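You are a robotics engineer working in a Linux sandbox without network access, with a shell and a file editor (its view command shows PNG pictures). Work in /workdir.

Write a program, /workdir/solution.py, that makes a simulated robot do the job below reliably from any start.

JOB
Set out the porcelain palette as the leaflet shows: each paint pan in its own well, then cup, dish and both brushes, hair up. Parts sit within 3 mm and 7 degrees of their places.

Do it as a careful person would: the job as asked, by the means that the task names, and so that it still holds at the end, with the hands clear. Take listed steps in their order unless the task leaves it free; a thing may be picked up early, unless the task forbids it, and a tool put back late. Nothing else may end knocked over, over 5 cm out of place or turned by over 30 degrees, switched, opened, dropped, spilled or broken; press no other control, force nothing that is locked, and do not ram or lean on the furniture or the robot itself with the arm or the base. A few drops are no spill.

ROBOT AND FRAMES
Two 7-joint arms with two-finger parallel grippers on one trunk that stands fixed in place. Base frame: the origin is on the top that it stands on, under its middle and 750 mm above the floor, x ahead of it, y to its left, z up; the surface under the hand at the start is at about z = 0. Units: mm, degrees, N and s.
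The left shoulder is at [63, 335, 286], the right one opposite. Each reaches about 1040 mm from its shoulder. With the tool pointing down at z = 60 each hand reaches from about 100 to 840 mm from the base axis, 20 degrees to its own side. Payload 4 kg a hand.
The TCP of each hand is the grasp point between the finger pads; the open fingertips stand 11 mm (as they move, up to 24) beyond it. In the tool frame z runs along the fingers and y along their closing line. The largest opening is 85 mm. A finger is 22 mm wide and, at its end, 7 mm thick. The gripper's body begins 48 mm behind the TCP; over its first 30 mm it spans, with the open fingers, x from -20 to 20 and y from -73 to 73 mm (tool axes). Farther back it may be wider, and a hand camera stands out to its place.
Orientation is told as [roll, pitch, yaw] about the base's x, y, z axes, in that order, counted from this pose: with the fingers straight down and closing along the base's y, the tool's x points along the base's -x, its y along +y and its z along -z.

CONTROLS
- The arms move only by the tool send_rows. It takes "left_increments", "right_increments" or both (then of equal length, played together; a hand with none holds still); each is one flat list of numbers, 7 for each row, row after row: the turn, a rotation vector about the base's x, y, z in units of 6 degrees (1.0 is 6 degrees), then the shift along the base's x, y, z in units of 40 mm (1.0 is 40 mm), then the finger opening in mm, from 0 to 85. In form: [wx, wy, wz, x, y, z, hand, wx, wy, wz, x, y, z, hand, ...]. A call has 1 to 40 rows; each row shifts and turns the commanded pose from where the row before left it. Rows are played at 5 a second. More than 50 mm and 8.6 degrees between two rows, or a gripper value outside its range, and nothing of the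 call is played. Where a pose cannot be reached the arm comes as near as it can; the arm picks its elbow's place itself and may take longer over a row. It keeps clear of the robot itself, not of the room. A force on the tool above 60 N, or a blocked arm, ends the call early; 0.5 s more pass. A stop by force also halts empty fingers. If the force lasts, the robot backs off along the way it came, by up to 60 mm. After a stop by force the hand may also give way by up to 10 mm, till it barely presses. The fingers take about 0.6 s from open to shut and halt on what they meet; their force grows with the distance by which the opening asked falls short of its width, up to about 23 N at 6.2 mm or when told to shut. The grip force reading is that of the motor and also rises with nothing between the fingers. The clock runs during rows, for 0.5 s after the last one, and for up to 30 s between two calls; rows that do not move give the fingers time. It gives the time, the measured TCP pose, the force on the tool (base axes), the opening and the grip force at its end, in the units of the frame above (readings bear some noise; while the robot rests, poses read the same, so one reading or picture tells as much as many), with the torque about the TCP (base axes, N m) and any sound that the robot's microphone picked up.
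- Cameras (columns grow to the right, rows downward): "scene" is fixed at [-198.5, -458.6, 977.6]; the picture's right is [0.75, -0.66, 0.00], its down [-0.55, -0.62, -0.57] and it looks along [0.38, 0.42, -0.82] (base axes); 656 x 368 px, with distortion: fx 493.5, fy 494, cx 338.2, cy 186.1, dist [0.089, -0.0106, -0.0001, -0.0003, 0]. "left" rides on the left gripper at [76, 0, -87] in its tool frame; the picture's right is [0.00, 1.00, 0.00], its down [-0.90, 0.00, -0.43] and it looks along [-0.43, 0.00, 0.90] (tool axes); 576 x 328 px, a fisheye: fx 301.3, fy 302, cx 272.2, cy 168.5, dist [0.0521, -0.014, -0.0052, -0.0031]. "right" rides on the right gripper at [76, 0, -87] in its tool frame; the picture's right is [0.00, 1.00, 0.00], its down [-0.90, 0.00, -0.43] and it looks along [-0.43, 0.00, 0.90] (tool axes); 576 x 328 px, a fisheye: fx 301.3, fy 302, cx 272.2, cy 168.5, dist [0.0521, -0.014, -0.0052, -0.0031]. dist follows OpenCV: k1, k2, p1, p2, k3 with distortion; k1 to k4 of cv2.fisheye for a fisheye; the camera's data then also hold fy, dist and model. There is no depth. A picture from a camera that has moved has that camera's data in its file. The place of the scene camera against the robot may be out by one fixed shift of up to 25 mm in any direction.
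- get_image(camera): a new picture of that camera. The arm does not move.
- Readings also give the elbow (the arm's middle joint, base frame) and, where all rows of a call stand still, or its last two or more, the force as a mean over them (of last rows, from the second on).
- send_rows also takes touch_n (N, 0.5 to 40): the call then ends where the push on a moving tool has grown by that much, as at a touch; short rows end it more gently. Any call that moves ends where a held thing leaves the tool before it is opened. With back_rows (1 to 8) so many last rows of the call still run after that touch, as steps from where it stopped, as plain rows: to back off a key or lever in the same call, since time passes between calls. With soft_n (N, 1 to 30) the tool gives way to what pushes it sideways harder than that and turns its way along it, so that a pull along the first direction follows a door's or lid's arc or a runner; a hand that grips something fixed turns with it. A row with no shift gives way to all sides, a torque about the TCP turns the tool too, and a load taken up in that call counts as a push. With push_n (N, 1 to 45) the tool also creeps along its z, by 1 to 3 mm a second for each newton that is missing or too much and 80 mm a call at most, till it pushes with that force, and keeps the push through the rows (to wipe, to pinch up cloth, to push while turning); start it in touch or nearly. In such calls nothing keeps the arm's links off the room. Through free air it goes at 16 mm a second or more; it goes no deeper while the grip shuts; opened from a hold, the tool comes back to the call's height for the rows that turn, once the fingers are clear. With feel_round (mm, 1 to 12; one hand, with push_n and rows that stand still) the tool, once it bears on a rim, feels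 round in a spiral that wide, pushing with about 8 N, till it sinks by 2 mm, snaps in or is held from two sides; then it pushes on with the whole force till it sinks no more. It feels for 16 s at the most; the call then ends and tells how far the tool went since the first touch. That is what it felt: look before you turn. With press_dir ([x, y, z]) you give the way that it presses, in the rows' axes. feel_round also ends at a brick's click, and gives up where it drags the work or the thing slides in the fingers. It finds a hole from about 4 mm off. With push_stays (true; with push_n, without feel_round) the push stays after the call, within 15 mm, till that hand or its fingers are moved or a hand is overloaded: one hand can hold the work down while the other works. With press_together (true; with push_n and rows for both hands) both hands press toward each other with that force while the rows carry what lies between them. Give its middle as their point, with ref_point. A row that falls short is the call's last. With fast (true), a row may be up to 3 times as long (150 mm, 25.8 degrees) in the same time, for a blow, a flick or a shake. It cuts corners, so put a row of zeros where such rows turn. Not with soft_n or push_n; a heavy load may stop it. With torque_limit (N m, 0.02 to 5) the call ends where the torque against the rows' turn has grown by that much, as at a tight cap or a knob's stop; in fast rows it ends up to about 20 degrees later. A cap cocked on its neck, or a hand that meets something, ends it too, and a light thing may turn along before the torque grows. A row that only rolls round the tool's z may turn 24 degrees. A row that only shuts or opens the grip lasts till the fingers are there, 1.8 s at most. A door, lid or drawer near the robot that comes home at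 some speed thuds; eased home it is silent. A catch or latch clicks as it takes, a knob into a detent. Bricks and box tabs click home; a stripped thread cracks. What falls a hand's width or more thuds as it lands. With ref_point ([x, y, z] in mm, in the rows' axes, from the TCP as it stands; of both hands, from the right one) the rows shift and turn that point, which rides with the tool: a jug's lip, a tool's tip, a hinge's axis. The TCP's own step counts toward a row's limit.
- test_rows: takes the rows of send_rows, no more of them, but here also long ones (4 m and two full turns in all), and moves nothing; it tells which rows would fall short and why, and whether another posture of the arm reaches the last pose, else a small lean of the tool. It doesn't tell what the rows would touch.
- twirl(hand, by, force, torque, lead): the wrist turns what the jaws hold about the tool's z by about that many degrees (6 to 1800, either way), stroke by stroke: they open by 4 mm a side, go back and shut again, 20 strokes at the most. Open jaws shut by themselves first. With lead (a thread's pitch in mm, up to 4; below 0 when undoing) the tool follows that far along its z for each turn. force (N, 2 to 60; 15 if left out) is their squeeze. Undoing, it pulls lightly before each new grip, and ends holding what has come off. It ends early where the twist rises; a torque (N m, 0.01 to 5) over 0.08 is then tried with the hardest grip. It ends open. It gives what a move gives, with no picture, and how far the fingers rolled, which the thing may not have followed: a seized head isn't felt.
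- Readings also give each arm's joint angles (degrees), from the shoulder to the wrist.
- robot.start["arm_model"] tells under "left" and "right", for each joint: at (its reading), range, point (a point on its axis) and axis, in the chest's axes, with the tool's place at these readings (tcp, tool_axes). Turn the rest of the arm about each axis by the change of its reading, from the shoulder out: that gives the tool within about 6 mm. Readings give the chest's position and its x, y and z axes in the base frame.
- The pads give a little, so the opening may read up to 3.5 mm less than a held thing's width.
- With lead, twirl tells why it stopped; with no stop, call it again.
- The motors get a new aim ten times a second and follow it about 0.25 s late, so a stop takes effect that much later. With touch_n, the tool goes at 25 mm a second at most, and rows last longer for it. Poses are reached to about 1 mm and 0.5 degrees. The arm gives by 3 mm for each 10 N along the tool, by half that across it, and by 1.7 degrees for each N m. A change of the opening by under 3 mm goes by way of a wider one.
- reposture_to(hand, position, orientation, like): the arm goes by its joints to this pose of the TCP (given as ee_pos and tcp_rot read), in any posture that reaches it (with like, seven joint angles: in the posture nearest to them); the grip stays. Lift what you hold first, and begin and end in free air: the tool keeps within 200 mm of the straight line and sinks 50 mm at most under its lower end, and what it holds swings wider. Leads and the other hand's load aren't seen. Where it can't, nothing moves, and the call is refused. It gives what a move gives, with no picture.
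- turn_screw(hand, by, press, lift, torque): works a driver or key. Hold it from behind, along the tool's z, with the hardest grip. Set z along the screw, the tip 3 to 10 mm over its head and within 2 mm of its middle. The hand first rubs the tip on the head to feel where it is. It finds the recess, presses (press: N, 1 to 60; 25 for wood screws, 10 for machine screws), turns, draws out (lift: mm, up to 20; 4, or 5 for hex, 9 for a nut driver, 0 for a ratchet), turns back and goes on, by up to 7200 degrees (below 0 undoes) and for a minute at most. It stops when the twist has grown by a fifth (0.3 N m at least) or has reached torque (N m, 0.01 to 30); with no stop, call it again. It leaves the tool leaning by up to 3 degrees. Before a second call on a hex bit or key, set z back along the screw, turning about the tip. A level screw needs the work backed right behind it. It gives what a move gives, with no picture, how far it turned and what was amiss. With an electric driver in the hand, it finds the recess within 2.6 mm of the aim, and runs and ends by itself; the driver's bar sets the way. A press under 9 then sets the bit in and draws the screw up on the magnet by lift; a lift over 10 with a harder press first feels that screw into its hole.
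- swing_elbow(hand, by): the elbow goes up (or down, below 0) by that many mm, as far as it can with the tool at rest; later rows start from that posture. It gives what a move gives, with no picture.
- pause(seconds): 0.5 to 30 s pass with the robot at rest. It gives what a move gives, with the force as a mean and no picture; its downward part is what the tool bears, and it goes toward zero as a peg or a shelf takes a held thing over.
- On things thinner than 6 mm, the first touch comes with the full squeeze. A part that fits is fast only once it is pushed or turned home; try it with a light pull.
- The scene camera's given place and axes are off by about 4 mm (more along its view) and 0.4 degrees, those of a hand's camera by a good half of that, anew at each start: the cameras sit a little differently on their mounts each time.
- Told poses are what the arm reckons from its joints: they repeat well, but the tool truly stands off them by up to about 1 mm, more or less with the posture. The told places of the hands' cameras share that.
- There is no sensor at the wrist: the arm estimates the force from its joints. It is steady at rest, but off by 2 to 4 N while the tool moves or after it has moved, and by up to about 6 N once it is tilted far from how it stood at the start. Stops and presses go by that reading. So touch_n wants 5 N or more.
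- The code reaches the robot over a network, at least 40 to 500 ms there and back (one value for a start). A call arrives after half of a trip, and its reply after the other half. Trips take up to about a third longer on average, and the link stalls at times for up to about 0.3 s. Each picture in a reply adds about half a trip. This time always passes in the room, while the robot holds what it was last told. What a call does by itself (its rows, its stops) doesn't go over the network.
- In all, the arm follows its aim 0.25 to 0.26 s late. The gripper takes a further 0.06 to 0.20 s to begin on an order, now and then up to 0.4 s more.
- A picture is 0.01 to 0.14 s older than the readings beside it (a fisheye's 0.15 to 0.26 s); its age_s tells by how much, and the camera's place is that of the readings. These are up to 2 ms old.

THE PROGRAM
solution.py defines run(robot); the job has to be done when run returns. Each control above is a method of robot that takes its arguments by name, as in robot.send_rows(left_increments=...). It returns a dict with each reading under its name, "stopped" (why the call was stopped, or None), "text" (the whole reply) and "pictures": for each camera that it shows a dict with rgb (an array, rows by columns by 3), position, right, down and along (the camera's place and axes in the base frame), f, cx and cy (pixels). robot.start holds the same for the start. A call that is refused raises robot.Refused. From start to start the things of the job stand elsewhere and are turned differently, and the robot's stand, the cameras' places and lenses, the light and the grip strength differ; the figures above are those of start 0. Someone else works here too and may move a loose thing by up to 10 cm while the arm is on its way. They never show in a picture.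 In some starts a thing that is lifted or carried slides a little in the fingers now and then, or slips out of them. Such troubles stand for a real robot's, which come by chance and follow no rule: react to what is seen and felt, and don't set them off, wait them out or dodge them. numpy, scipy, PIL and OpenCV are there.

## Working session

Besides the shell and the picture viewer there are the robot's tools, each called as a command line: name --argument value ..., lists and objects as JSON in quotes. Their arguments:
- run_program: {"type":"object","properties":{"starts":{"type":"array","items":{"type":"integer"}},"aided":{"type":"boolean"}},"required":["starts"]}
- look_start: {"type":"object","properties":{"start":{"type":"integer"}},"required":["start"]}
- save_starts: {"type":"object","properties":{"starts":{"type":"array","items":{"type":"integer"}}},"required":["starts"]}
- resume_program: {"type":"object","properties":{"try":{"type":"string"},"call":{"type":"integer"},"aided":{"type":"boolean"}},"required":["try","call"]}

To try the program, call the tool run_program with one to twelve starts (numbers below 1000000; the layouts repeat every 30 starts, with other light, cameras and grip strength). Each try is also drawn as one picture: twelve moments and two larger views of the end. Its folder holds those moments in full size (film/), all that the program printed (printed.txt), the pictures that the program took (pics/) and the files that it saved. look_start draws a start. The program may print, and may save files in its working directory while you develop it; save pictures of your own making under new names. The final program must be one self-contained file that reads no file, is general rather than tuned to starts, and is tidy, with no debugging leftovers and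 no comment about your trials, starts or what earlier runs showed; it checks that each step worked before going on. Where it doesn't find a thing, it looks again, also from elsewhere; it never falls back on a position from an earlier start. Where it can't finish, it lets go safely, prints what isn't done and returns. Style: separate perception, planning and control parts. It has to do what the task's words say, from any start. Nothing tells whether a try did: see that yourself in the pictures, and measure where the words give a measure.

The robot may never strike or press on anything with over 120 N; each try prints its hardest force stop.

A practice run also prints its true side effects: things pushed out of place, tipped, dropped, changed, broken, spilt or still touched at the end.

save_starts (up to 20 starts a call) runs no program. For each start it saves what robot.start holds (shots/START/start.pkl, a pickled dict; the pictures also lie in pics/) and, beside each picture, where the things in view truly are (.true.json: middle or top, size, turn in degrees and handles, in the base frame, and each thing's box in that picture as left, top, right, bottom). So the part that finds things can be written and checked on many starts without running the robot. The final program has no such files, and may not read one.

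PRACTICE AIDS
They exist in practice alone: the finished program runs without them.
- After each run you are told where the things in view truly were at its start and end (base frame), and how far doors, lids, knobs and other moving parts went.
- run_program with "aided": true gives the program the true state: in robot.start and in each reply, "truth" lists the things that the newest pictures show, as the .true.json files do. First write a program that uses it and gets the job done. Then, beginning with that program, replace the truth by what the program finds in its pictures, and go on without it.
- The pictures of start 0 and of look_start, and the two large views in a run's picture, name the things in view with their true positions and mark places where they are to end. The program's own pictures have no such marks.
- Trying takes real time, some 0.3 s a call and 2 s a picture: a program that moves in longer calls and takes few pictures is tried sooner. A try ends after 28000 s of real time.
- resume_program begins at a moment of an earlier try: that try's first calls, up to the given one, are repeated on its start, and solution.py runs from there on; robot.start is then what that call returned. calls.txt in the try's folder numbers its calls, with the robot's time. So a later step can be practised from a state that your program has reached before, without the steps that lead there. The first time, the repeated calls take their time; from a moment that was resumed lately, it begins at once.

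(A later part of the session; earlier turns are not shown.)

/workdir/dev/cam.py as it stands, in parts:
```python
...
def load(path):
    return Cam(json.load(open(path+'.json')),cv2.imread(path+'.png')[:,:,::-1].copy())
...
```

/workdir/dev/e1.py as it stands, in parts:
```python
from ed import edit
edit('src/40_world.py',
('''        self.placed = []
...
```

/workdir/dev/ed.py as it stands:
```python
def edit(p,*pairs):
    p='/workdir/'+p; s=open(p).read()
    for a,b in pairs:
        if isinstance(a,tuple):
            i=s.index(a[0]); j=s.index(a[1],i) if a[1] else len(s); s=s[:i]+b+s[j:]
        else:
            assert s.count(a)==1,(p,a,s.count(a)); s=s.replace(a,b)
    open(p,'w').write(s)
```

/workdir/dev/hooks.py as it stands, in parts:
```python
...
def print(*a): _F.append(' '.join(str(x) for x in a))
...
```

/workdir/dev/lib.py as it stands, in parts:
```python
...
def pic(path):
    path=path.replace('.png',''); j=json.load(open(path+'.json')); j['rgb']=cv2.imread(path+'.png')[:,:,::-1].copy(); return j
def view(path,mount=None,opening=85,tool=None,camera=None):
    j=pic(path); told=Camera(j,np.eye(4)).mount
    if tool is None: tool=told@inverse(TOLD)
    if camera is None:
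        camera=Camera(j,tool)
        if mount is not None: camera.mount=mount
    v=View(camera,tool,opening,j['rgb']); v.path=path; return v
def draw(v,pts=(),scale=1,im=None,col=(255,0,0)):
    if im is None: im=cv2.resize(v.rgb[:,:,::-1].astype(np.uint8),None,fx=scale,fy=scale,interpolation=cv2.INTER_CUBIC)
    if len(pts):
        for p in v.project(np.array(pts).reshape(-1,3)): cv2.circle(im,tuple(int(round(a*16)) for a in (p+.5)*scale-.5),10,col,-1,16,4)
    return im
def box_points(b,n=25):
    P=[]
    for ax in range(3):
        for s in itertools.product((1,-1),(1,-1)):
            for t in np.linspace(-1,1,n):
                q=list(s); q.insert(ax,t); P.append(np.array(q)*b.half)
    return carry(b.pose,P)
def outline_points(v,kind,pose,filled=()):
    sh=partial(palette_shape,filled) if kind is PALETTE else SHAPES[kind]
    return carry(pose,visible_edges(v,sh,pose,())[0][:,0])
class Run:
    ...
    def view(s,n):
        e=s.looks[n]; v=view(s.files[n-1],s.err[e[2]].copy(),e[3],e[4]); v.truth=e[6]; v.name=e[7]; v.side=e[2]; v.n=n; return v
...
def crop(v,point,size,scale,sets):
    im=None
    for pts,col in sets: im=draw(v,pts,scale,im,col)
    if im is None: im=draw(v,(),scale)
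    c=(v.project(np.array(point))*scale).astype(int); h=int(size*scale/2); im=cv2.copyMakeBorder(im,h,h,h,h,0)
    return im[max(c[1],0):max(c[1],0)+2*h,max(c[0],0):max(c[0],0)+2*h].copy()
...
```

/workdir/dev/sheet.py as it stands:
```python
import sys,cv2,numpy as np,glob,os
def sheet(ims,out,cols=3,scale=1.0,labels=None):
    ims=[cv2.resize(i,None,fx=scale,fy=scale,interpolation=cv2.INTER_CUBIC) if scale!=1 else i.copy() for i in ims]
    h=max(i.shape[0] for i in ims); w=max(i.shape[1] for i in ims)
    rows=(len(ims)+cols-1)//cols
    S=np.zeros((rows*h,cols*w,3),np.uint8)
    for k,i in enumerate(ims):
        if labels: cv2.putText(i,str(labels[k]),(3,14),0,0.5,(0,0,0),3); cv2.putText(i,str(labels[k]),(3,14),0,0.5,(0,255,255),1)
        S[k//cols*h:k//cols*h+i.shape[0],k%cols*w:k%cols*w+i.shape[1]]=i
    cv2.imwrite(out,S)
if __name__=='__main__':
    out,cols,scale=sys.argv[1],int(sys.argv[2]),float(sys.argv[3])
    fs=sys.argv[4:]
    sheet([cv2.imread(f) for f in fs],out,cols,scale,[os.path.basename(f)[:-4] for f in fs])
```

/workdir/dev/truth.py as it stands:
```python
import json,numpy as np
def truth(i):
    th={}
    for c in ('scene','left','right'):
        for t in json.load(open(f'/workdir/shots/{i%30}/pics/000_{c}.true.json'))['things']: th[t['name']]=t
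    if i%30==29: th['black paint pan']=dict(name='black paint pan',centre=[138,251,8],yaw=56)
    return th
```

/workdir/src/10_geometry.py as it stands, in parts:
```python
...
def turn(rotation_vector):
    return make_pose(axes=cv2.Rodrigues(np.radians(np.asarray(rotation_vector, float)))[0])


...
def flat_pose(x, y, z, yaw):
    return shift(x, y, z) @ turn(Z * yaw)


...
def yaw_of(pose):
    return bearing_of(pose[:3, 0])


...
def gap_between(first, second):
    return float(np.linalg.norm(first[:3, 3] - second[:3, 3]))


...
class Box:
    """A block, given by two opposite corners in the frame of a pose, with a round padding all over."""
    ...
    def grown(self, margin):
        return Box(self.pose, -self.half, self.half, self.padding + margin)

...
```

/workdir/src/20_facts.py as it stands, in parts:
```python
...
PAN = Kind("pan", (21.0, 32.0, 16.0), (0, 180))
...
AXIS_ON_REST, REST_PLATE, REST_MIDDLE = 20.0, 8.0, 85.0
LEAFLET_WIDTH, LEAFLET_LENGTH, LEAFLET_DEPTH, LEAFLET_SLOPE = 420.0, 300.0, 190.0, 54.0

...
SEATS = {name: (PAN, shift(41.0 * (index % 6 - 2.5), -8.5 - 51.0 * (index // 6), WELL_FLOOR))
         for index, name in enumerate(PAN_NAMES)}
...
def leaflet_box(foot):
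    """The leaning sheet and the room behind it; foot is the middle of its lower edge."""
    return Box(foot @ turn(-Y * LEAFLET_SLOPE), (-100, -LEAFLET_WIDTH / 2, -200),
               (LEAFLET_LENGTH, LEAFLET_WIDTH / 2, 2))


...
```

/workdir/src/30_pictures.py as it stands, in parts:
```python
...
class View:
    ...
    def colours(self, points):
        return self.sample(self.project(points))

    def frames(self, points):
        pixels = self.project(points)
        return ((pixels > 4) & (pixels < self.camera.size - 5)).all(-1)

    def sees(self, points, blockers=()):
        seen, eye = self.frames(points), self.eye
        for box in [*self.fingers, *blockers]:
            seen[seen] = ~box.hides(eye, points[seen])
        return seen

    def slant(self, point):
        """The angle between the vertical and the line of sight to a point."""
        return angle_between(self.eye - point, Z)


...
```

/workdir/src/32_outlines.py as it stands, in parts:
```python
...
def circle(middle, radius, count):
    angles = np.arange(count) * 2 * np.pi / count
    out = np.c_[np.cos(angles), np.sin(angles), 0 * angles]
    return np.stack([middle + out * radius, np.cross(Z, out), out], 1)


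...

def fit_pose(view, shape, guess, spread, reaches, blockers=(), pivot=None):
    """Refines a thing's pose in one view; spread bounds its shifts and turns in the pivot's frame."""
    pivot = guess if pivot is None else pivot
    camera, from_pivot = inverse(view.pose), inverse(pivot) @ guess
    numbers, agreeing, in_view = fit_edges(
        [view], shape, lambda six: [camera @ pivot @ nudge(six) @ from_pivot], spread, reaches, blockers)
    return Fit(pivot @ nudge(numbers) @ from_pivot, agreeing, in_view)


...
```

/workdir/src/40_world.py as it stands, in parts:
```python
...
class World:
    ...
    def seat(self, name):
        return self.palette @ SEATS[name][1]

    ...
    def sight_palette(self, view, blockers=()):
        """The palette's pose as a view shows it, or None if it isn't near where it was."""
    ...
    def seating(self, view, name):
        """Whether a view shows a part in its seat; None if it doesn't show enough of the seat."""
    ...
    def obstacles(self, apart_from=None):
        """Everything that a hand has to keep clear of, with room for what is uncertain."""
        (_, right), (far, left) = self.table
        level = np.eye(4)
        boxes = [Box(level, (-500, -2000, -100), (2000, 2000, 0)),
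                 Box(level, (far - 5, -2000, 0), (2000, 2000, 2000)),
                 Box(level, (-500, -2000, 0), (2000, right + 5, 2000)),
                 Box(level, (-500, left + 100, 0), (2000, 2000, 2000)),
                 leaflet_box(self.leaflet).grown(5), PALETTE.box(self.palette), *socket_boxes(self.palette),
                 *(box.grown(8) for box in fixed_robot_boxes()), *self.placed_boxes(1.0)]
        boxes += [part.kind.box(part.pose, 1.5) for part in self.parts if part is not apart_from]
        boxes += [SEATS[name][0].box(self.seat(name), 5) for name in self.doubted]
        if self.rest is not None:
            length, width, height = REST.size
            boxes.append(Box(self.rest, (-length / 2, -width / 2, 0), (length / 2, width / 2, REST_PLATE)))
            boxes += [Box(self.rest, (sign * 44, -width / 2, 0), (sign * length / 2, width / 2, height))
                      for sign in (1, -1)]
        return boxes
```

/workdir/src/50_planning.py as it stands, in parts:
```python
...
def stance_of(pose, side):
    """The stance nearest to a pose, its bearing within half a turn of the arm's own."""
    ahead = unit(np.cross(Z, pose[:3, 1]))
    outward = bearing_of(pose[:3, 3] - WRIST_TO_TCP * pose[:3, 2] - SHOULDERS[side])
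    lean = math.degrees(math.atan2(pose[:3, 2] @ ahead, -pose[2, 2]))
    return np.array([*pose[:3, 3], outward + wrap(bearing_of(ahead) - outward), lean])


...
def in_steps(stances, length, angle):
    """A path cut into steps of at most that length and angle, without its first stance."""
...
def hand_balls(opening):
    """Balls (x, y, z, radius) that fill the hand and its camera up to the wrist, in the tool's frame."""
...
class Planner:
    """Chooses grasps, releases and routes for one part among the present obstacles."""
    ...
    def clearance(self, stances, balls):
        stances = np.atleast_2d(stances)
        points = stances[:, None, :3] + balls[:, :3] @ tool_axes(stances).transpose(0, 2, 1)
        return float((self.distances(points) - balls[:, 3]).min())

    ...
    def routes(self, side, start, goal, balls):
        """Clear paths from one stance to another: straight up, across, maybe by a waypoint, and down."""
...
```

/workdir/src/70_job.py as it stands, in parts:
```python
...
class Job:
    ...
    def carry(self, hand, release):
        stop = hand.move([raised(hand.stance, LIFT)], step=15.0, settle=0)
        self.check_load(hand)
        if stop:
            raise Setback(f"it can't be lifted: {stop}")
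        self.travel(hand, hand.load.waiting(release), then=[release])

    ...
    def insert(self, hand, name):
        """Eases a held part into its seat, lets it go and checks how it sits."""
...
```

```bash
cd /workdir && cat > dev/t_x.py <<'E'
from lib import *
r=Run('013_start33'); table,leaflet,pal=r.room; print(table,leaflet[:3,3],yaw_of(leaflet))
print([ (t['name'],t['centre'],t['size'],t['yaw']) for t in r.looks[155][6] if 'pan' not in t['name']])
ims=[]
for n in (2,154,155,156,157,291):
    v=r.view(n); ims.append(draw(v,box_points(leaflet_box(leaflet),60)))
cv2.imwrite('view/a.png',np.vstack([np.hstack(ims[i:i+2]) for i in (0,2,4)]))
E
python3 dev/t_x.py; grep -n "STOP" runs/013_start33/log.txt | sed 's/stopped in row.*\[/[/' | head; grep -n -A12 "pics \[155" runs/013_start33/log.txt | cut -c1-200
```

```text
(array([   0., -638.]), array([736., 562.])) [540. -41.   0.] 0.0
[('porcelain palette', [366.0, 138.0, 23.0], [260.0, 175.0, 46.0], -92.0), ('water cup', [450.0, 384.0, 25.0], [50.0, 50.0, 50.0], -71.0), ('mixing dish', [187.0, 217.0, 10.0], [50.0, 50.0, 20.0], -108.0), ('red mop brush', [262.0, -311.0, 20.0], [11.0, 11.0, 178.0], -95.0)]
190:   STOP left 1212.6 [619.4  303.9  182.8  -96.15 -13.41] 86.1
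194:   STOP left 1222.6 [ 626.3   270.2   178.5  -100.64  -15.01] 85.5
197:   STOP left 1232.3 [628.8  271.   186.1  -96.07 -13.22] 85.5
338:   STOP left 2179.7 [637.5  285.5  156.1   -9.15  28.87] 86.4
440:   STOP left 2944.3 [636.4  352.   148.3   -3.97  30.47] 84.4
685:   STOP left 4504.8 [625.3 250.8 158.3  23.2  20.4] 32.5
689:   STOP left 4509.7 [647.4  259.7  130.6    6.37  32.74] 87.6
187:   stray pics [155, 156, 157] (array([573.3 , 208.34,  37.08]), 167) share 0.87 true ([292.0, 123.0, 24.0], 180)
188-green pan: no hand can take it to its place
189-   glimpse pic 158 [630.66 353.09  44.46] 109 1.0
190-   STOP left 1212.6 stopped in row 14 (left hand): the force on the tool passed its limit at 60 N (the readings are from after the stop); the commanded pose is now the measured one [619.4  303.9  
191-green pan: the left hand was held up on its way: stopped in row 14 (left hand): the force on the tool passed its limit at 60 N (the readings are from after the stop); the commanded pose is now the
192-   MOVED pic 159 black paint pan [544.0, 312.0, 8.0] 2.0 -> [548.0, 323.0, 8.0] 4.0 0
193-   glimpse pic 159 [694.27 348.72  44.42] 105 1.0
194-   STOP left 1222.6 stopped in row 16 (left hand): the force on the tool passed its limit at 60 N (the readings are from after the stop); the commanded pose is now the measured one [ 626.3   270.2
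195-green pan: the left hand was held up on its way: stopped in row 16 (left hand): the force on the tool passed its limit at 60 N (the readings are from after the stop); the commanded pose is now the
196-   glimpse pic 160 [699.21 353.83  44.24] 103 1.0
197-   STOP left 1232.3 stopped in row 14 (left hand): the force on the tool passed its limit at 60 N (the readings are from after the stop); the commanded pose is now the measured one [628.8  271.   
198-green pan: the left hand was held up on its way: stopped in row 14 (left hand): the force on the tool passed its limit at 60 N (the readings are from after the stop); the commanded pose is now the
199-   glimpse pic 161 [694.25 346.54  44.25] 105 1.0
```

View /workdir/view/a.png

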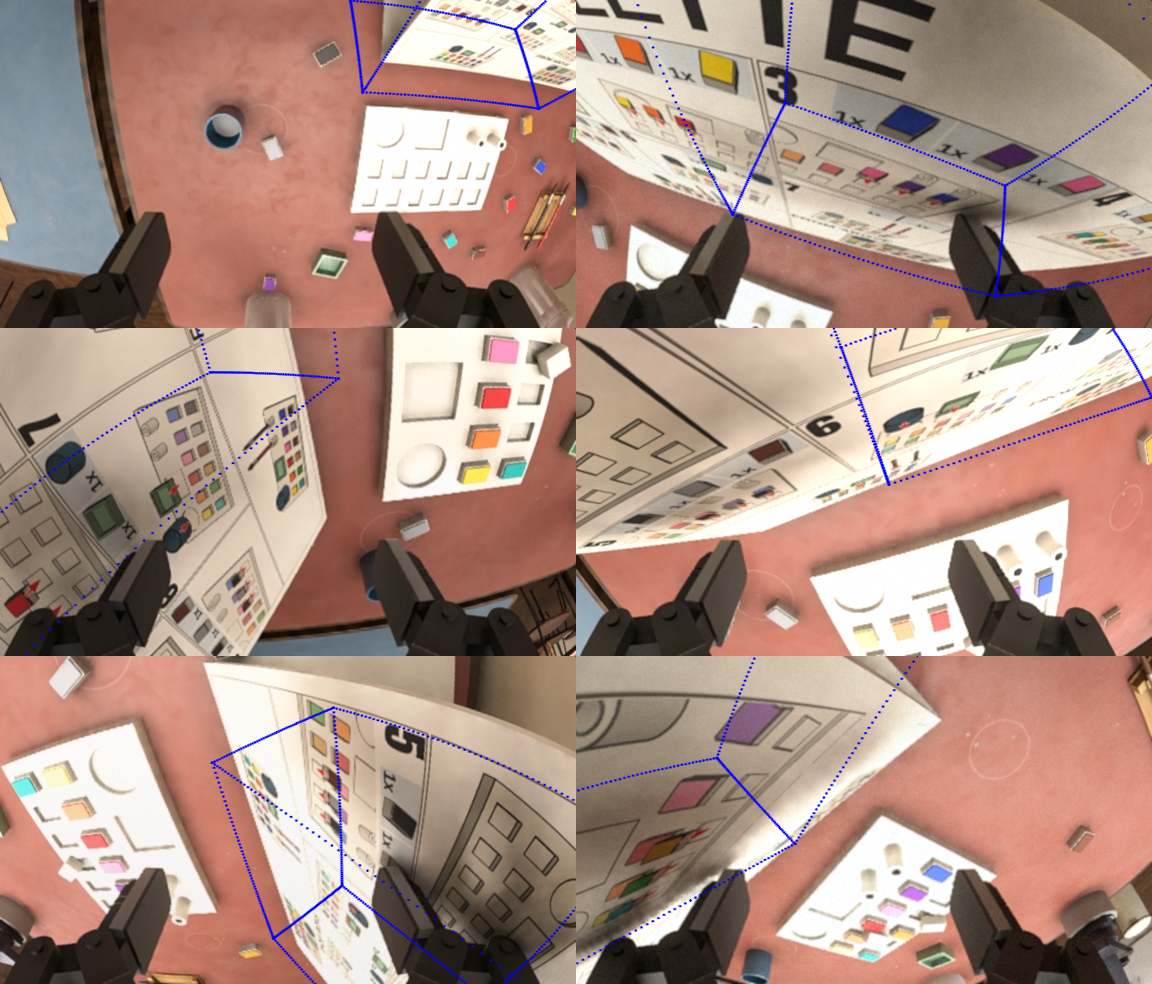

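```bash
cd /workdir && cat > dev/t_x.py <<'E'
from lib import *
r=Run('013_start33'); table,leaflet,pal=r.room
ims=[]
for n in (11,12,15,19,57,128,146,148,150,151,152,153):
    v=r.view(n); im=draw(v,box_points(leaflet_box(leaflet),60)); cv2.putText(im,f'{n} {v.side}',(5,25),0,.9,(0,255,0),2); ims.append(cv2.resize(im,None,fx=.7,fy=.7,interpolation=cv2.INTER_AREA))
cv2.imwrite('view/a.png',np.vstack([np.hstack(ims[i:i+3]) for i in (0,3,6,9)]))
for n in range(148,156): print(n,r.looks[n][2],stance_of(r.looks[n][4],r.looks[n][2]))
E
python3 dev/t_x.py; ls runs/013_start33; cat runs/013_start33/printed.txt | tail -5
```

```text
148 right [ 500.  -328.5  213.    -0.    -0.4]
149 right [440.5  86.1 212.7 120.    0.1]
150 right [334.4  90.  165.3 -19.8 -14.6]
151 right [314.2  141.6  165.5   59.63 -15.3 ]
152 right [252.9  119.7  165.7  160.22 -15.  ]
153 right [ 624.1 -366.6  212.  -100.     0. ]
154 right [610.6   47.   198.4   19.85  15.3 ]
155 left [ 548.1  149.1  169.1 -100.1  -15. ]
calls.txt
film
film.png
log.pkl
log.txt
pics
printed.txt
solution.py
```

View /workdir/view/a.png

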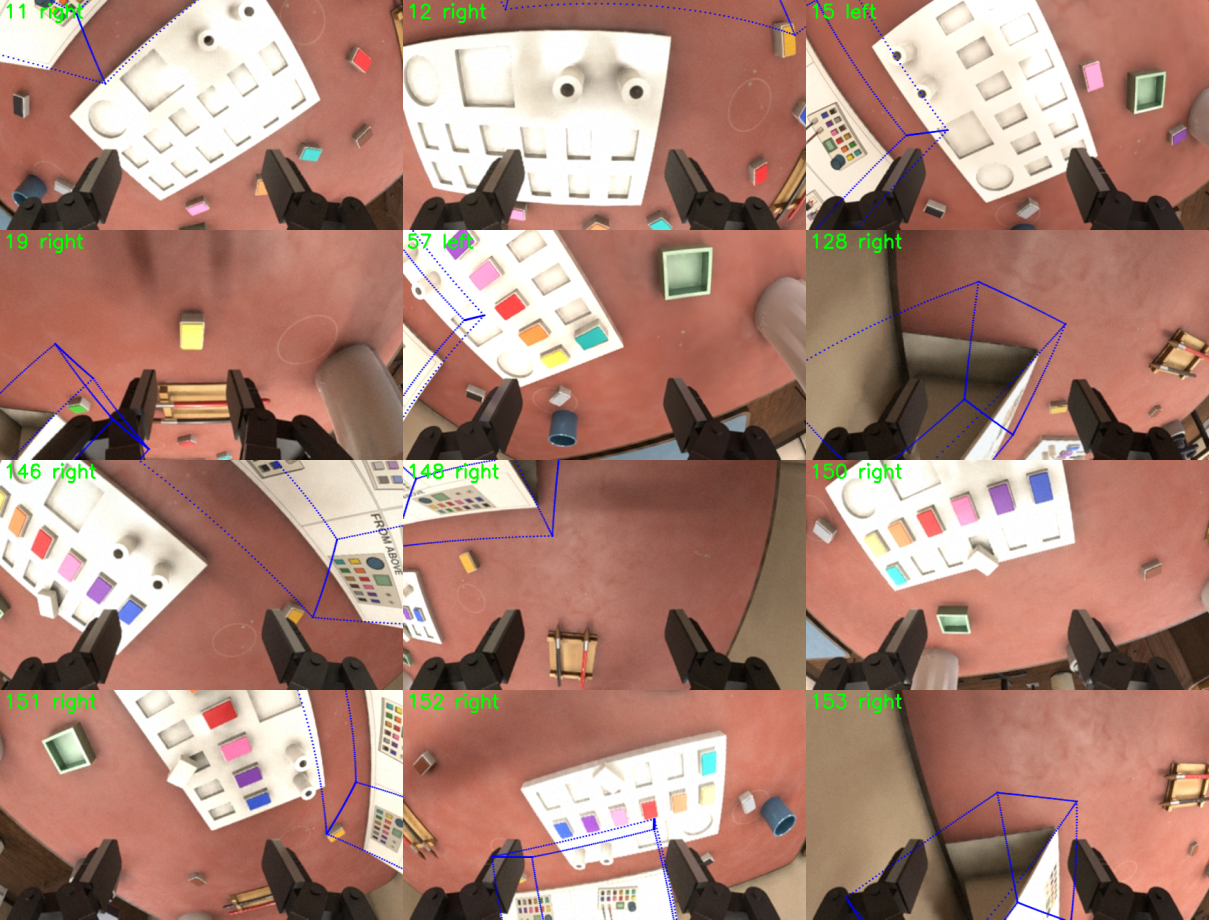

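```bash
cd /workdir && cat > dev/t_x.py <<'E'
from lib import *
r=Run('013_start33'); table,leaflet,pal=r.room
w=World(table,leaflet,pal); P=Planner(w); B=hand_balls(85)
a,b=[stance_of(r.looks[n][4],'right') for n in (153,154)]
print(P.clearance(a,B),P.clearance(b,B))
for p in itertools.islice(P.routes('right',a,b,B),0,12,4): print(np.array(p)); print([round(P.clearance(s,B)) for s in in_steps([a,*p],40,7.5)])
print(r.files[152],r.files[153])
E
python3 dev/t_x.py; sed -n 178,187p runs/013_start33/log.txt | cut -c1-250; grep -n "get_image" runs/013_start33/calls.txt | sed -n 152,155p
```

```text
25.46608230141453 26.26527470575124
[[ 624.1  -366.6   228.4  -100.      0.  ]
 [ 610.6    47.    228.4    19.85   15.3 ]
 [ 610.6    47.    198.4    19.85   15.3 ]]
[25, 26, 27, 28, 19, 18, 21, 23, 26, 27, 25, 24, 24, 25, 27, 30, 34, 38, 26]
[[ 624.1  -366.6   212.   -100.      0.  ]
 [ 500.   -280.    207.86  -63.47    4.66]
 [ 610.6    47.    198.4    19.85   15.3 ]
 [ 610.6    47.    198.4    19.85   15.3 ]]
[25, 50, 75, 79, 90, 105, 97, 92, 86, 81, 77, 73, 69, 65, 57, 50, 38, 26, 26]
[[ 624.1  -366.6   228.4  -100.      0.  ]
 [ 500.   -200.    228.4   -47.95    6.64]
 [ 610.6    47.    228.4    19.85   15.3 ]
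 [ 610.6    47.    198.4    19.85   15.3 ]]
[25, 43, 61, 64, 73, 87, 103, 120, 114, 108, 102, 95, 83, 73, 63, 54, 46, 38, 26]
/workdir/runs/013_start33/pics/684_right.png /workdir/runs/013_start33/pics/687_right.png
   glimpse pic 144 [442.84  22.93  22.56] 78 0.29
   stray pics [145, 146, 147] False share 0.06 true ([292.0, 123.0, 24.0], 180)
   glimpse pic 148 [ 630.74 -450.21   28.42] 84 0.0
   glimpse pic 149 [293.15 104.17  39.82] 67 0.34
   stray pics [150, 151, 152] False share 0.21 true ([292.0, 123.0, 24.0], 180)
   glimpse pic 153 [ 661.79 -177.56   19.45] 31 0.0
   MOVED pic 154 black paint pan [546.0, 248.0, 8.0] 31.0 -> [543.0, 307.0, 8.0] 3.0 0
   glimpse pic 154 [554.9  191.46  44.04] 117 0.99
   MOVED pic 157 black paint pan [543.0, 307.0, 8.0] 3.0 -> [544.0, 312.0, 8.0] 2.0 0
   stray pics [155, 156, 157] (array([573.3 , 208.34,  37.08]), 167) share 0.87 true ([292.0, 123.0, 24.0], 180)
624:624 1159.4 s get_image
629:629 1172.9 s get_image
632:632 1179.7 s get_image
637:637 1190.4 s get_image
```

```bash
cd /workdir && sed -n 682,690p runs/013_start33/calls.txt; ls runs/013_start33/film; python3 - <<'E'
import json,glob
f=sorted(glob.glob('/workdir/shots/*/pics/*scene*.true.json'))
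print(len(f)); 
t=json.load(open(f[0])); print([x['name'] for x in (t if isinstance(t,list) else t['things'])])
E
```

```text
682 1276.9 s send_rows
683 1278.9 s send_rows
684 1279.3 s test_rows
685 1283.7 s send_rows
686 1284.0 s get_image
687 1285.6 s test_rows
688 1289.6 s send_rows
689 1293.2 s reposture_to
690 1296.0 s reposture_to
00_0s.png
01_91s.png
02_207s.png
03_423s.png
04_808s.png
05_1107s.png
06_1686s.png
07_2307s.png
08_2992s.png
09_3493s.png
10_4077s.png
11_4526s.png
30
['porcelain palette', 'yellow paint pan', 'orange paint pan', 'red paint pan', 'pink paint pan', 'purple paint pan', 'blue paint pan', 'teal paint pan', 'green paint pan', 'ochre paint pan', 'brown paint pan', 'grey paint pan', 'black paint pan', 'water cup', 'mixing dish', 'red mop brush']
```

View /workdir/runs/013_start33/film.png

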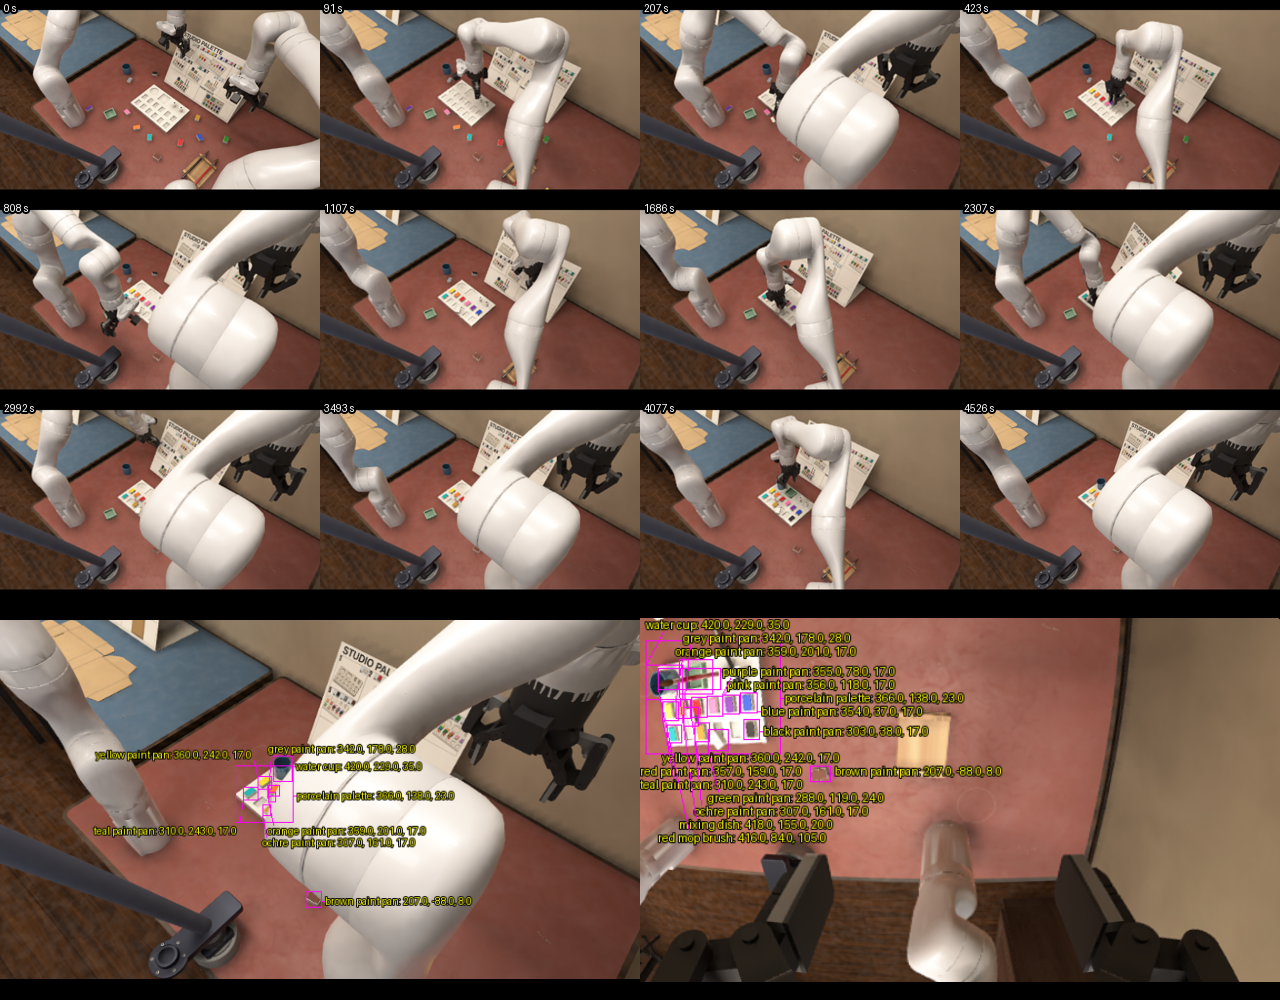

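```bash
cd /workdir && cat > dev/t_x.py <<'E'
from lib import *
r=Run('013_start33'); table,leaflet,pal=r.room
j=pic(r.d+'/pics/000_scene.png'); 
R=np.array([j[k] for k in('right','down','along')]); K=np.array([[j['f'],0,j['cx']],[0,j['fy'],j['cy']],[0,0,1]])
def proj(P): return cv2.projectPoints((np.array(P,float)-j['position'])@R.T,np.zeros(3),np.zeros(3),K,np.array(j['dist'],float))[0][:,0]
def sheet_pts(slope,L=300):
    f=leaflet@turn(-Y*slope); return box_points(Box(f,(0,-210,0),(L,210,0.01)),60)
im=cv2.resize(j['rgb'][:,:,::-1],None,fx=3,fy=3,interpolation=cv2.INTER_CUBIC)
for sl,c in((54,(255,0,0)),(70,(0,255,0))):
    for p in proj(sheet_pts(sl)): cv2.circle(im,tuple(int(a) for a in (p+.5)*3),1,c,-1)
im=im[50:650,900:1700]
ims=[]
for n in (2,7,128,153):
    v=r.view(n); a=draw(v,sheet_pts(54)); a=draw(v,sheet_pts(70),1,a,(0,255,0)); ims.append(a)
cv2.imwrite('view/a.png',np.vstack([np.pad(im,((0,0),(0,352),(0,0))),np.hstack(ims[:2]),np.hstack(ims[2:])]))
E
python3 dev/t_x.py; sed -n 615,632p runs/013_start33/calls.txt | tr '\n' ';'
```

```text
615 1142.5 s get_image;616 1144.4 s test_rows;617 1149.7 s send_rows;618 1150.0 s get_image;619 1150.4 s test_rows;620 1154.2 s send_rows;621 1154.4 s get_image;622 1154.9 s test_rows;623 1159.2 s send_rows;624 1159.4 s get_image;625 1162.0 s test_rows;626 1167.9 s send_rows;627 1168.3 s test_rows;628 1172.6 s send_rows;629 1172.9 s get_image;630 1174.5 s test_rows;631 1179.4 s send_rows;632 1179.7 s get_image;
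```

View /workdir/view/a.png

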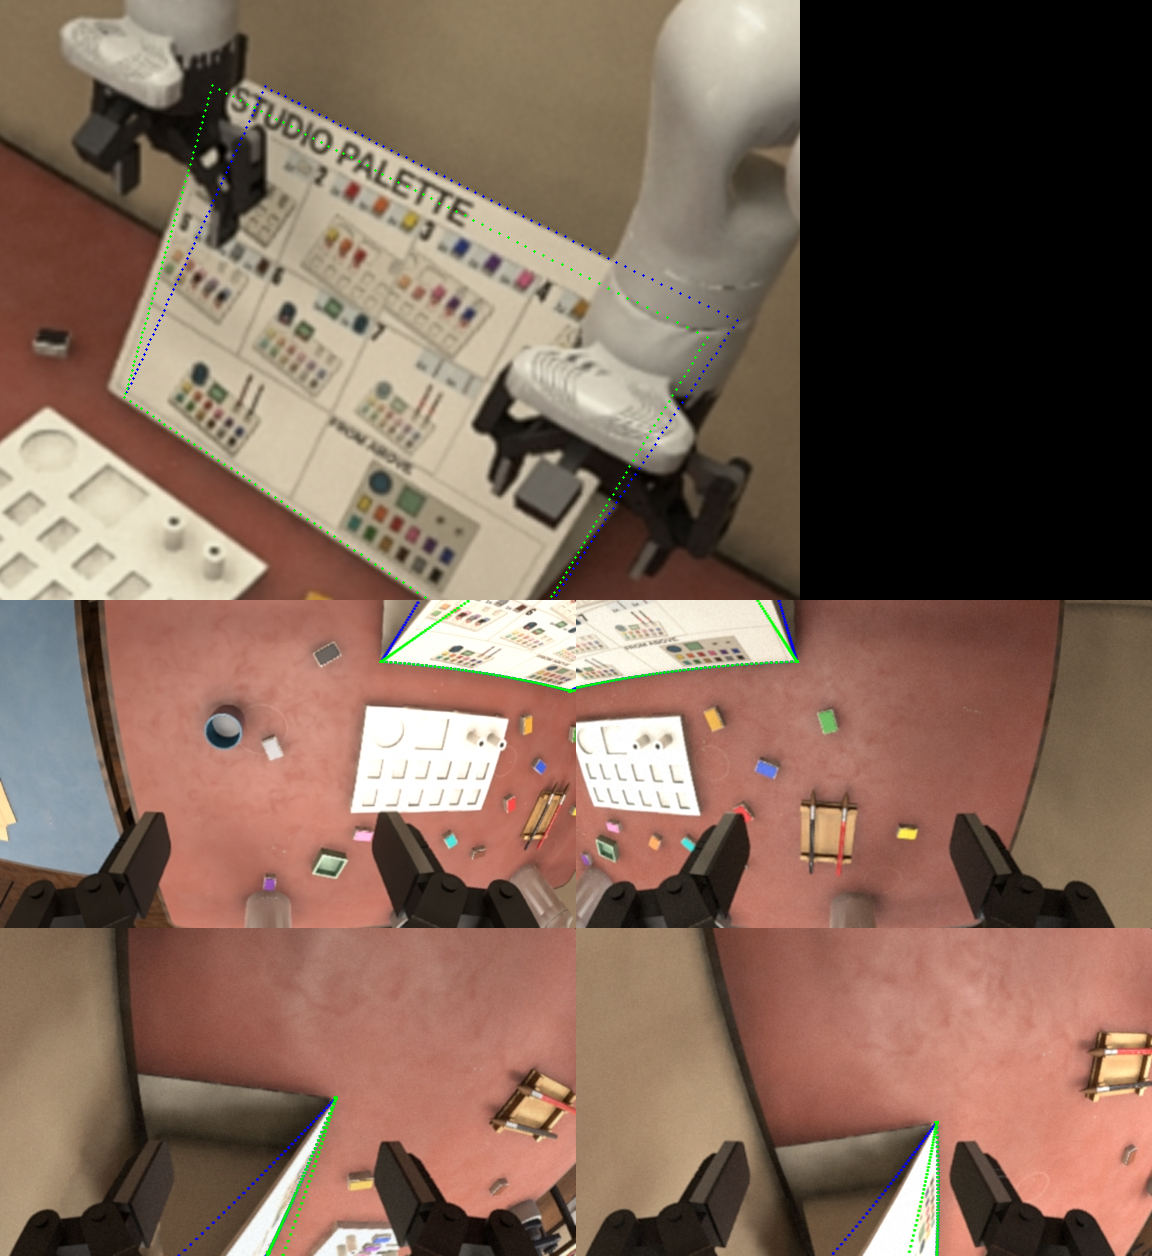

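```bash
cd /workdir && cat > dev/t_x.py <<'E'
from lib import *
import os
for d in sorted(glob.glob('/workdir/runs/01[23]_start*')):
    r=Run(os.path.basename(d))
    if not r.room: continue
    table,leaflet,pal=r.room
    vs=[r.view(n) for n in list(r.looks)[:(18 if '012' in d else 200)]]
    if '33' in d: vs=vs[:150]
    slopes=np.arange(45,80,.5); sc=np.zeros(len(slopes)); cnt=np.zeros(len(slopes))
    for k,sl in enumerate(slopes):
        f=leaflet@turn(-Y*sl)
        for s in (1,-1):
            t=np.arange(60,260,4.0)
            a=carry(f,np.c_[t,0*t+s*205,0*t]); b=carry(f,np.c_[t,0*t+s*215,0*t])
            for v in vs:
                ok=v.sees(a)&v.sees(b)
                if ok.any(): sc[k]+=(v.colours(a)[ok,1]-v.colours(b)[ok,1]).sum(); cnt[k]+=ok.sum()
    m=sc/np.maximum(cnt,1); sl=slopes[m.argmax()]
    f=leaflet@turn(-Y*sl); Ls=np.arange(250,380,2.0); q=[]
    for L in Ls:
        t=np.arange(-200,200,5.0); a=carry(f,np.c_[0*t+L-3,t,0*t]); b=carry(f,np.c_[0*t+L+3,t,0*t]); s=n=0
        for v in vs:
            ok=v.sees(a)&v.sees(b); s+=(v.colours(a)[ok,1]-v.colours(b)[ok,1]).sum(); n+=ok.sum()
        q.append(s/max(n,30))
    print(d[-11:],leaflet[:2,3],yaw_of(leaflet),'far',table[1][0]-leaflet[0,3],'slope',sl,round(m.max()),'L',Ls[np.argmax(q)],round(max(q)))
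E
python3 dev/t_x.py
```

```text
/012_start0 [507. -71.] 0.0 far 217.0 slope 60.0 143 L 260.0 40
012_start11 [519.  88.] -2.0 far 217.0 slope 58.5 100 L 256.0 20
012_start12 [531.  46.] 0.0 far 199.0 slope 61.5 148 L 258.0 35
012_start13 [ 540. -143.] 0.0 far 190.0 slope 60.0 136 L 280.0 31
012_start15 [489. 115.] 0.0 far 190.0 slope 60.5 109 L 278.0 68
012_start18 [528.  79.] 2.0 far 196.0 slope 61.0 116 L 258.0 51
/012_start2 [531.  67.] -2.0 far 205.0 slope 62.5 94 L 258.0 30
012_start23 [534.  67.] 0.0 far 190.0 slope 61.5 142 L 258.0 44
012_start28 [486. 169.] 0.0 far 190.0 slope 56.5 51 L 308.0 55
/012_start5 [ 537. -140.] 0.0 far 190.0 slope 60.0 154 L 260.0 29
/012_start6 [489. 115.] 0.0 far 190.0 slope 59.0 85 L 306.0 48
/012_start8 [486.  13.] 0.0 far 190.0 slope 60.0 135 L 280.0 61
013_start33 [540. -41.] 0.0 far 196.0 slope 60.5 134 L 256.0 43
013_start36 [489. 115.] 0.0 far 190.0 slope 62.5 100 L 304.0 29
013_start41 [516.  88.] -2.0 far 208.0 slope 61.5 96 L 258.0 44
013_start45 [486. 115.] 0.0 far 190.0 slope 59.0 91 L 306.0 54
```

```bash
cd /workdir && python3 - <<'E'
import sys; sys.path.insert(0,'dev')
from ed import edit
edit('src/20_facts.py',("420.0, 300.0, 190.0, 54.0","420.0, 305.0, 190.0, 61.5"))
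edit('src/40_world.py',("leaflet_box(self.leaflet).grown(5)","leaflet_box(self.leaflet).grown(8)"))
E
cat dev/t_plan.py; time python3 dev/t_plan.py 2>&1 | tail -35 | cut -c1-200
```

```text
from lib import *
def world_of(st):
    th=truth(st); p=th['porcelain palette']
    try: table,foot,_=pickle.load(open(f'/workdir/runs/006_start{st}/room.pkl','rb'))
    except Exception:
        c=carry(flat_pose(*p['centre'][:2],0,p['yaw']),PALETTE_FOOT[:,0]); table=(np.array([0,min(t['centre'][1] for t in th.values())-130]),np.array([730,800])); foot=shift(max(c[:,0].max()+10,540),p['centre'][1]*0)
    W=World(table,foot,flat_pose(*p['centre'][:2],0,p['yaw'])); P={}
    for n,(k,_) in SEATS.items():
        if k is BRUSH:
            t=th.get('red mop brush'); f=flat_pose(*t['centre'][:2],0,t['yaw']+90)@shift(62.5-89,50*(n[0]=='b')); pose=lying(f,20)
        else:
            t=th.get({'cup':'water cup','dish':'mixing dish'}.get(n,n.replace(' pan',' paint pan')))
            if t is None: continue
            pose=flat_pose(*t['centre'][:2],0,t['yaw'])
        P[n]=Part(k,pose,n,100,3,np.zeros(12)); W.parts.append(P[n])
    W.locate_rest(); return W,P
def one(st):
    try: W,P=world_of(st)
    except Exception as e: return f'{st} skip {e}'
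    now={s:parking_stance(s) for s in SIDES}; out=[]; t0=time.time()
    for n,part in P.items():
        for k in range(3):
            m=Planner(W,part).next_move(W.seat(n),now,[])
            if m is None: out.append(f'[{n} NONE {part.pose[:2,3]}]'); break
            g,r=m.grasp,m.release
            if not m.seats:
                out.append(f'[{n} STAGE {g.side[0]}{g.stance[4]:.0f}]'); part.pose=tool_pose(r)@g.held; continue
            if part.kind is BRUSH: out.append(f'{g.side[0]}{g.stance[4]:.0f}>{r[3]:.0f}/{strain(g.side,r)[0]:.1f}')
            elif abs(g.stance[4])>1: out.append(f'{g.side[0]}{g.stance[4]:.0f}')
            now={s:parking_stance(s) for s in SIDES}; now[g.side]=m.course[-1]; break
        W.forget(part); W.placed.append(n)
        if m and part.kind is BRUSH and next(Planner(W).routes(g.side,m.course[-1],parking_stance(g.side),hand_balls(17)),None) is None: out.append('[NOPARK]')
    return f'{st} {time.time()-t0:.0f}s '+' '.join(out)
if __name__=='__main__':
    from multiprocessing import Pool
    for r in Pool(2).map(one,range(30)): print(r)
0 2s [black pan STAGE l-35] r-30>-30/0.7 r-30>-15/0.7
1 2s l-20 r-30>0/0.5 r-30>15/0.6
2 1s r-30>-45/0.6 l-30>45/0.6
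3 2s r-10 r-20 r-30>-45/0.6 l-22>45/0.6
4 2s l10 r-30>-30/0.7 r-38>-60/0.7
5 2s l20 r-10 r-30>-75/0.9 r-30>120/0.9
6 2s r10 [purple pan STAGE l-35] r-10 l-20 l-10 l-10 l-10 l-10 r-30>-15/0.7 l30>-150/0.0
7 2s l-20 r10 r-30>-15/0.5 r-30>105/0.5
8 2s r-10 r-10 l-10 r-30>-60/0.7 r-30>120/0.8
9 2s l10 l-20 r-30>-60/0.7 r-30>135/0.8
10 1s l-10 l-10 r-30>-15/0.8 r-22>-15/0.9
11 2s l-10 r10 l-10 r-30>-30/0.9 r-30>-45/0.9
12 2s l-10 r-10 l-10 r-45>-45/0.9 [black brush STAGE r-30] l45>-75/0.1
13 2s r-10 l10 r-10 r-20 [red brush STAGE r-30] l30>30/0.1 [black brush STAGE r-30] l30>-165/0.8
14 2s r-10 r10 r-30>-60/0.7 l-38>30/0.5
15 2s [orange pan STAGE l-30] l-10 l-10 r-10 l-10 r10 r-38>-30/0.6 r-45>-15/0.7
16 1s r10 r20 r-30>-45/0.6 r-30>120/0.7
17 2s r10 r-20 r10 r10 r-30>-60/0.7 r-30>135/0.7
18 2s [orange pan STAGE r-20] l-20 l-10 r-30>-45/0.5 l-30>60/0.6
19 2s l10 r-30>-75/0.8 r-30>120/0.9
20 2s r-10 r20 r-30>-60/0.7 r-30>135/0.8
21 2s l-20 r-30>-75/0.7 r-30>120/0.7
22 2s l10 r-30>-60/0.7 r-30>135/0.8
23 2s r-10 [grey pan STAGE l-35] l-10 r10 r-30>-45/0.5 l-30>45/0.5
24 2s l10 l-10 l20 r-30>-60/0.7 r-30>-60/0.6
25 2s r-10 r-30>-60/0.7 r-30>120/0.8
26 2s r10 l10 r-30>-60/0.8 r-30>135/0.9
27 2s l10 l-10 r-30>-30/0.8 r-30>135/0.7
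28 2s r20 r10 l-10 l-10 [black pan STAGE l-30] r-30>-15/0.6 r-45>-15/0.5
29 2s l-20 r-20 r-30>-30/0.7 r-30>-15/0.7
real	0m29.077s
user	0m50.586s
sys	0m0.324s
```

```bash
cd /workdir && cat > dev/seatdata.py <<'E'
from lib import *
import os
def tname(n): return {'cup':'water cup','dish':'mixing dish','red brush':'red mop brush'}.get(n,n.replace(' pan',' paint pan'))
def cases(d,every=1):
    """(view, world, name, state) for views that show the palette"""
    r=Run(d)
    if not r.room: return
    table,leaflet,pal=r.room; known={}
    for n,e in r.looks.items():
        known.update({t['name']:t for t in e[6] or ()})
        tr={t['name']:t for t in e[6] or ()}
        if n<20 or n%every or 'porcelain palette' not in tr or 0<e[3]<25 or 45<e[3]<53: continue
        v=r.view(n); p=tr['porcelain palette']; W=World(table,leaflet,flat_pose(*p['centre'][:2],0,p['yaw']))
        state={}
        for name,(k,s) in SEATS.items():
            t=known.get(tname(name))
            if t is None: continue
            off=np.linalg.norm(carry(W.seat(name),Z*k.size[2]/2)-t['centre'])
            state[name]='in' if off<4 and t['tilt']<6 else 'bad' if off<25 else 'empty'
        W.placed=[m for m in state if state[m]=='in']
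        if W.sight_palette(v) is None or W.sight_palette(v) is None: continue
        for name in state:
            mid=carry(W.seat(name),Z*SEATS[name][0].size[2]/2)
            if v.frames(mid) and gap_between(v.pose,W.seat(name))<380 and v.slant(mid)<50: yield v,W,name,state[name]
def collect(d):
    out=[]; last=None
    for v,W,name,state in cases(d,2 if '013' in d else 1):
        if state=='empty' and (v.n+len(name))%3: continue
        out.append((d,v.n,W.palette.copy(),list(W.placed),name,state))
    return out
if __name__=='__main__':
    from multiprocessing import Pool
    ds=[os.path.basename(d) for a in sys.argv[1:] for d in sorted(glob.glob(f'/workdir/runs/{a}_start*'))]
    C=sum(Pool(2).map(collect,ds,1),[]); pickle.dump(C,open('/workdir/dev/seat.pkl','wb'))
    from collections import Counter; print(Counter((SEATS[c[4]][0].name,c[5]) for c in C))
E
time python3 dev/seatdata.py 012 013
```

```text
Counter({('pan', 'in'): 3629, ('pan', 'empty'): 597, ('dish', 'empty'): 124, ('cup', 'in'): 116, ('pan', 'bad'): 109, ('brush', 'empty'): 63, ('cup', 'empty'): 57, ('dish', 'in'): 42, ('brush', 'in'): 24, ('cup', 'bad'): 7})
real	2m6.803s
user	3m6.975s
sys	0m3.145s
```

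```bash
cd /workdir && cat > dev/t_seat.py <<'E'
from lib import *
import random
from collections import Counter,defaultdict
C=pickle.load(open('/workdir/dev/seat.pkl','rb')); random.seed(1)
C=[c for c in C if not(SEATS[c[4]][0] is PAN and c[5]=='in') or random.random()<0.3]
RUNS={}; LAST=[]
_fp=fit_pose
def spy(*a,**k):
    f=_fp(*a,**k); LAST[:]=[f]; return f
World.seating.__globals__['fit_pose']=spy
def setup(c):
    d,n,pal,placed,name,state=c; r=RUNS.get(d) or RUNS.setdefault(d,Run(d)); W=World(*r.room); W.palette=pal; W.placed=placed+[name]*(name not in placed)
    W.sight_palette=lambda *a: pal
    return r.view(n),W
def one(c):
    v,W=setup(c); LAST.clear(); res=W.seating(v,c[4]); return res,(LAST[0] if LAST else None)
if __name__=='__main__':
    from multiprocessing import Pool
    R=Pool(2).map(one,C,20); T=defaultdict(Counter)
    for c,(res,f) in zip(C,R): T[SEATS[c[4]][0].name,c[5]][res]+=1
    for k in sorted(T): print(k,dict(T[k]))
    bad=[(c,f) for c,(res,f) in zip(C,R) if res is not None and res!=(c[5]=='in') and (len(sys.argv)<2 or SEATS[c[4]][0].name+c[5] in sys.argv[1:])]
    print(Counter((c[4],c[5]) for c,f in bad))
    random.shuffle(bad); ims=[]
    for c,f in bad[:24]:
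        v,W=setup(c); k=SEATS[c[4]][0]; seat=W.seat(c[4]); mid=carry(seat,Z*k.size[2]/2); size=int(max(k.size[:2]+(k.size[2],))*1.7*300/gap_between(v.pose,seat)); 
        im=crop(v,mid,size,190/size,[(outline_points(v,k,f.pose if f else seat),(255,0,0))]); im=cv2.resize(im,(190,190))
        cv2.putText(im,f'{c[0][-2:]}/{c[1]} {c[4][:5]} {c[5]}',(2,12),0,.45,(0,160,0),1)
        if f: cv2.putText(im,f'{f.agreeing}/{f.in_view} {gap_between(f.pose,seat):.1f}',(2,185),0,.45,(0,160,0),1)
        ims.append(im)
    ims+=[np.zeros((190,190,3),np.uint8)]*(-len(ims)%6)
    if ims: cv2.imwrite('/workdir/view/a.png',np.vstack([np.hstack(ims[i:i+6]) for i in range(0,len(ims),6)]))
E
time python3 dev/t_seat.py
```

```text
('brush', 'empty') {False: 53, None: 10}
('brush', 'in') {True: 21, False: 3}
('cup', 'bad') {False: 7}
('cup', 'empty') {False: 49, None: 8}
('cup', 'in') {True: 94, False: 22}
('dish', 'empty') {None: 16, False: 104, True: 4}
('dish', 'in') {True: 41, None: 1}
('pan', 'bad') {False: 91, True: 10, None: 8}
('pan', 'empty') {False: 441, None: 145, True: 11}
('pan', 'in') {True: 986, None: 83, False: 27}
Counter({('cup', 'in'): 22, ('pink pan', 'in'): 7, ('red pan', 'bad'): 7, ('grey pan', 'in'): 7, ('yellow pan', 'in'): 7, ('green pan', 'empty'): 4, ('dish', 'empty'): 4, ('black pan', 'empty'): 3, ('red brush', 'in'): 3, ('orange pan', 'in'): 2, ('teal pan', 'empty'): 2, ('ochre pan', 'in'): 2, ('brown pan', 'bad'): 2, ('brown pan', 'in'): 1, ('grey pan', 'empty'): 1, ('ochre pan', 'empty'): 1, ('green pan', 'bad'): 1, ('teal pan', 'in'): 1})
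real	0m28.829s
user	0m53.541s
sys	0m0.781s
```

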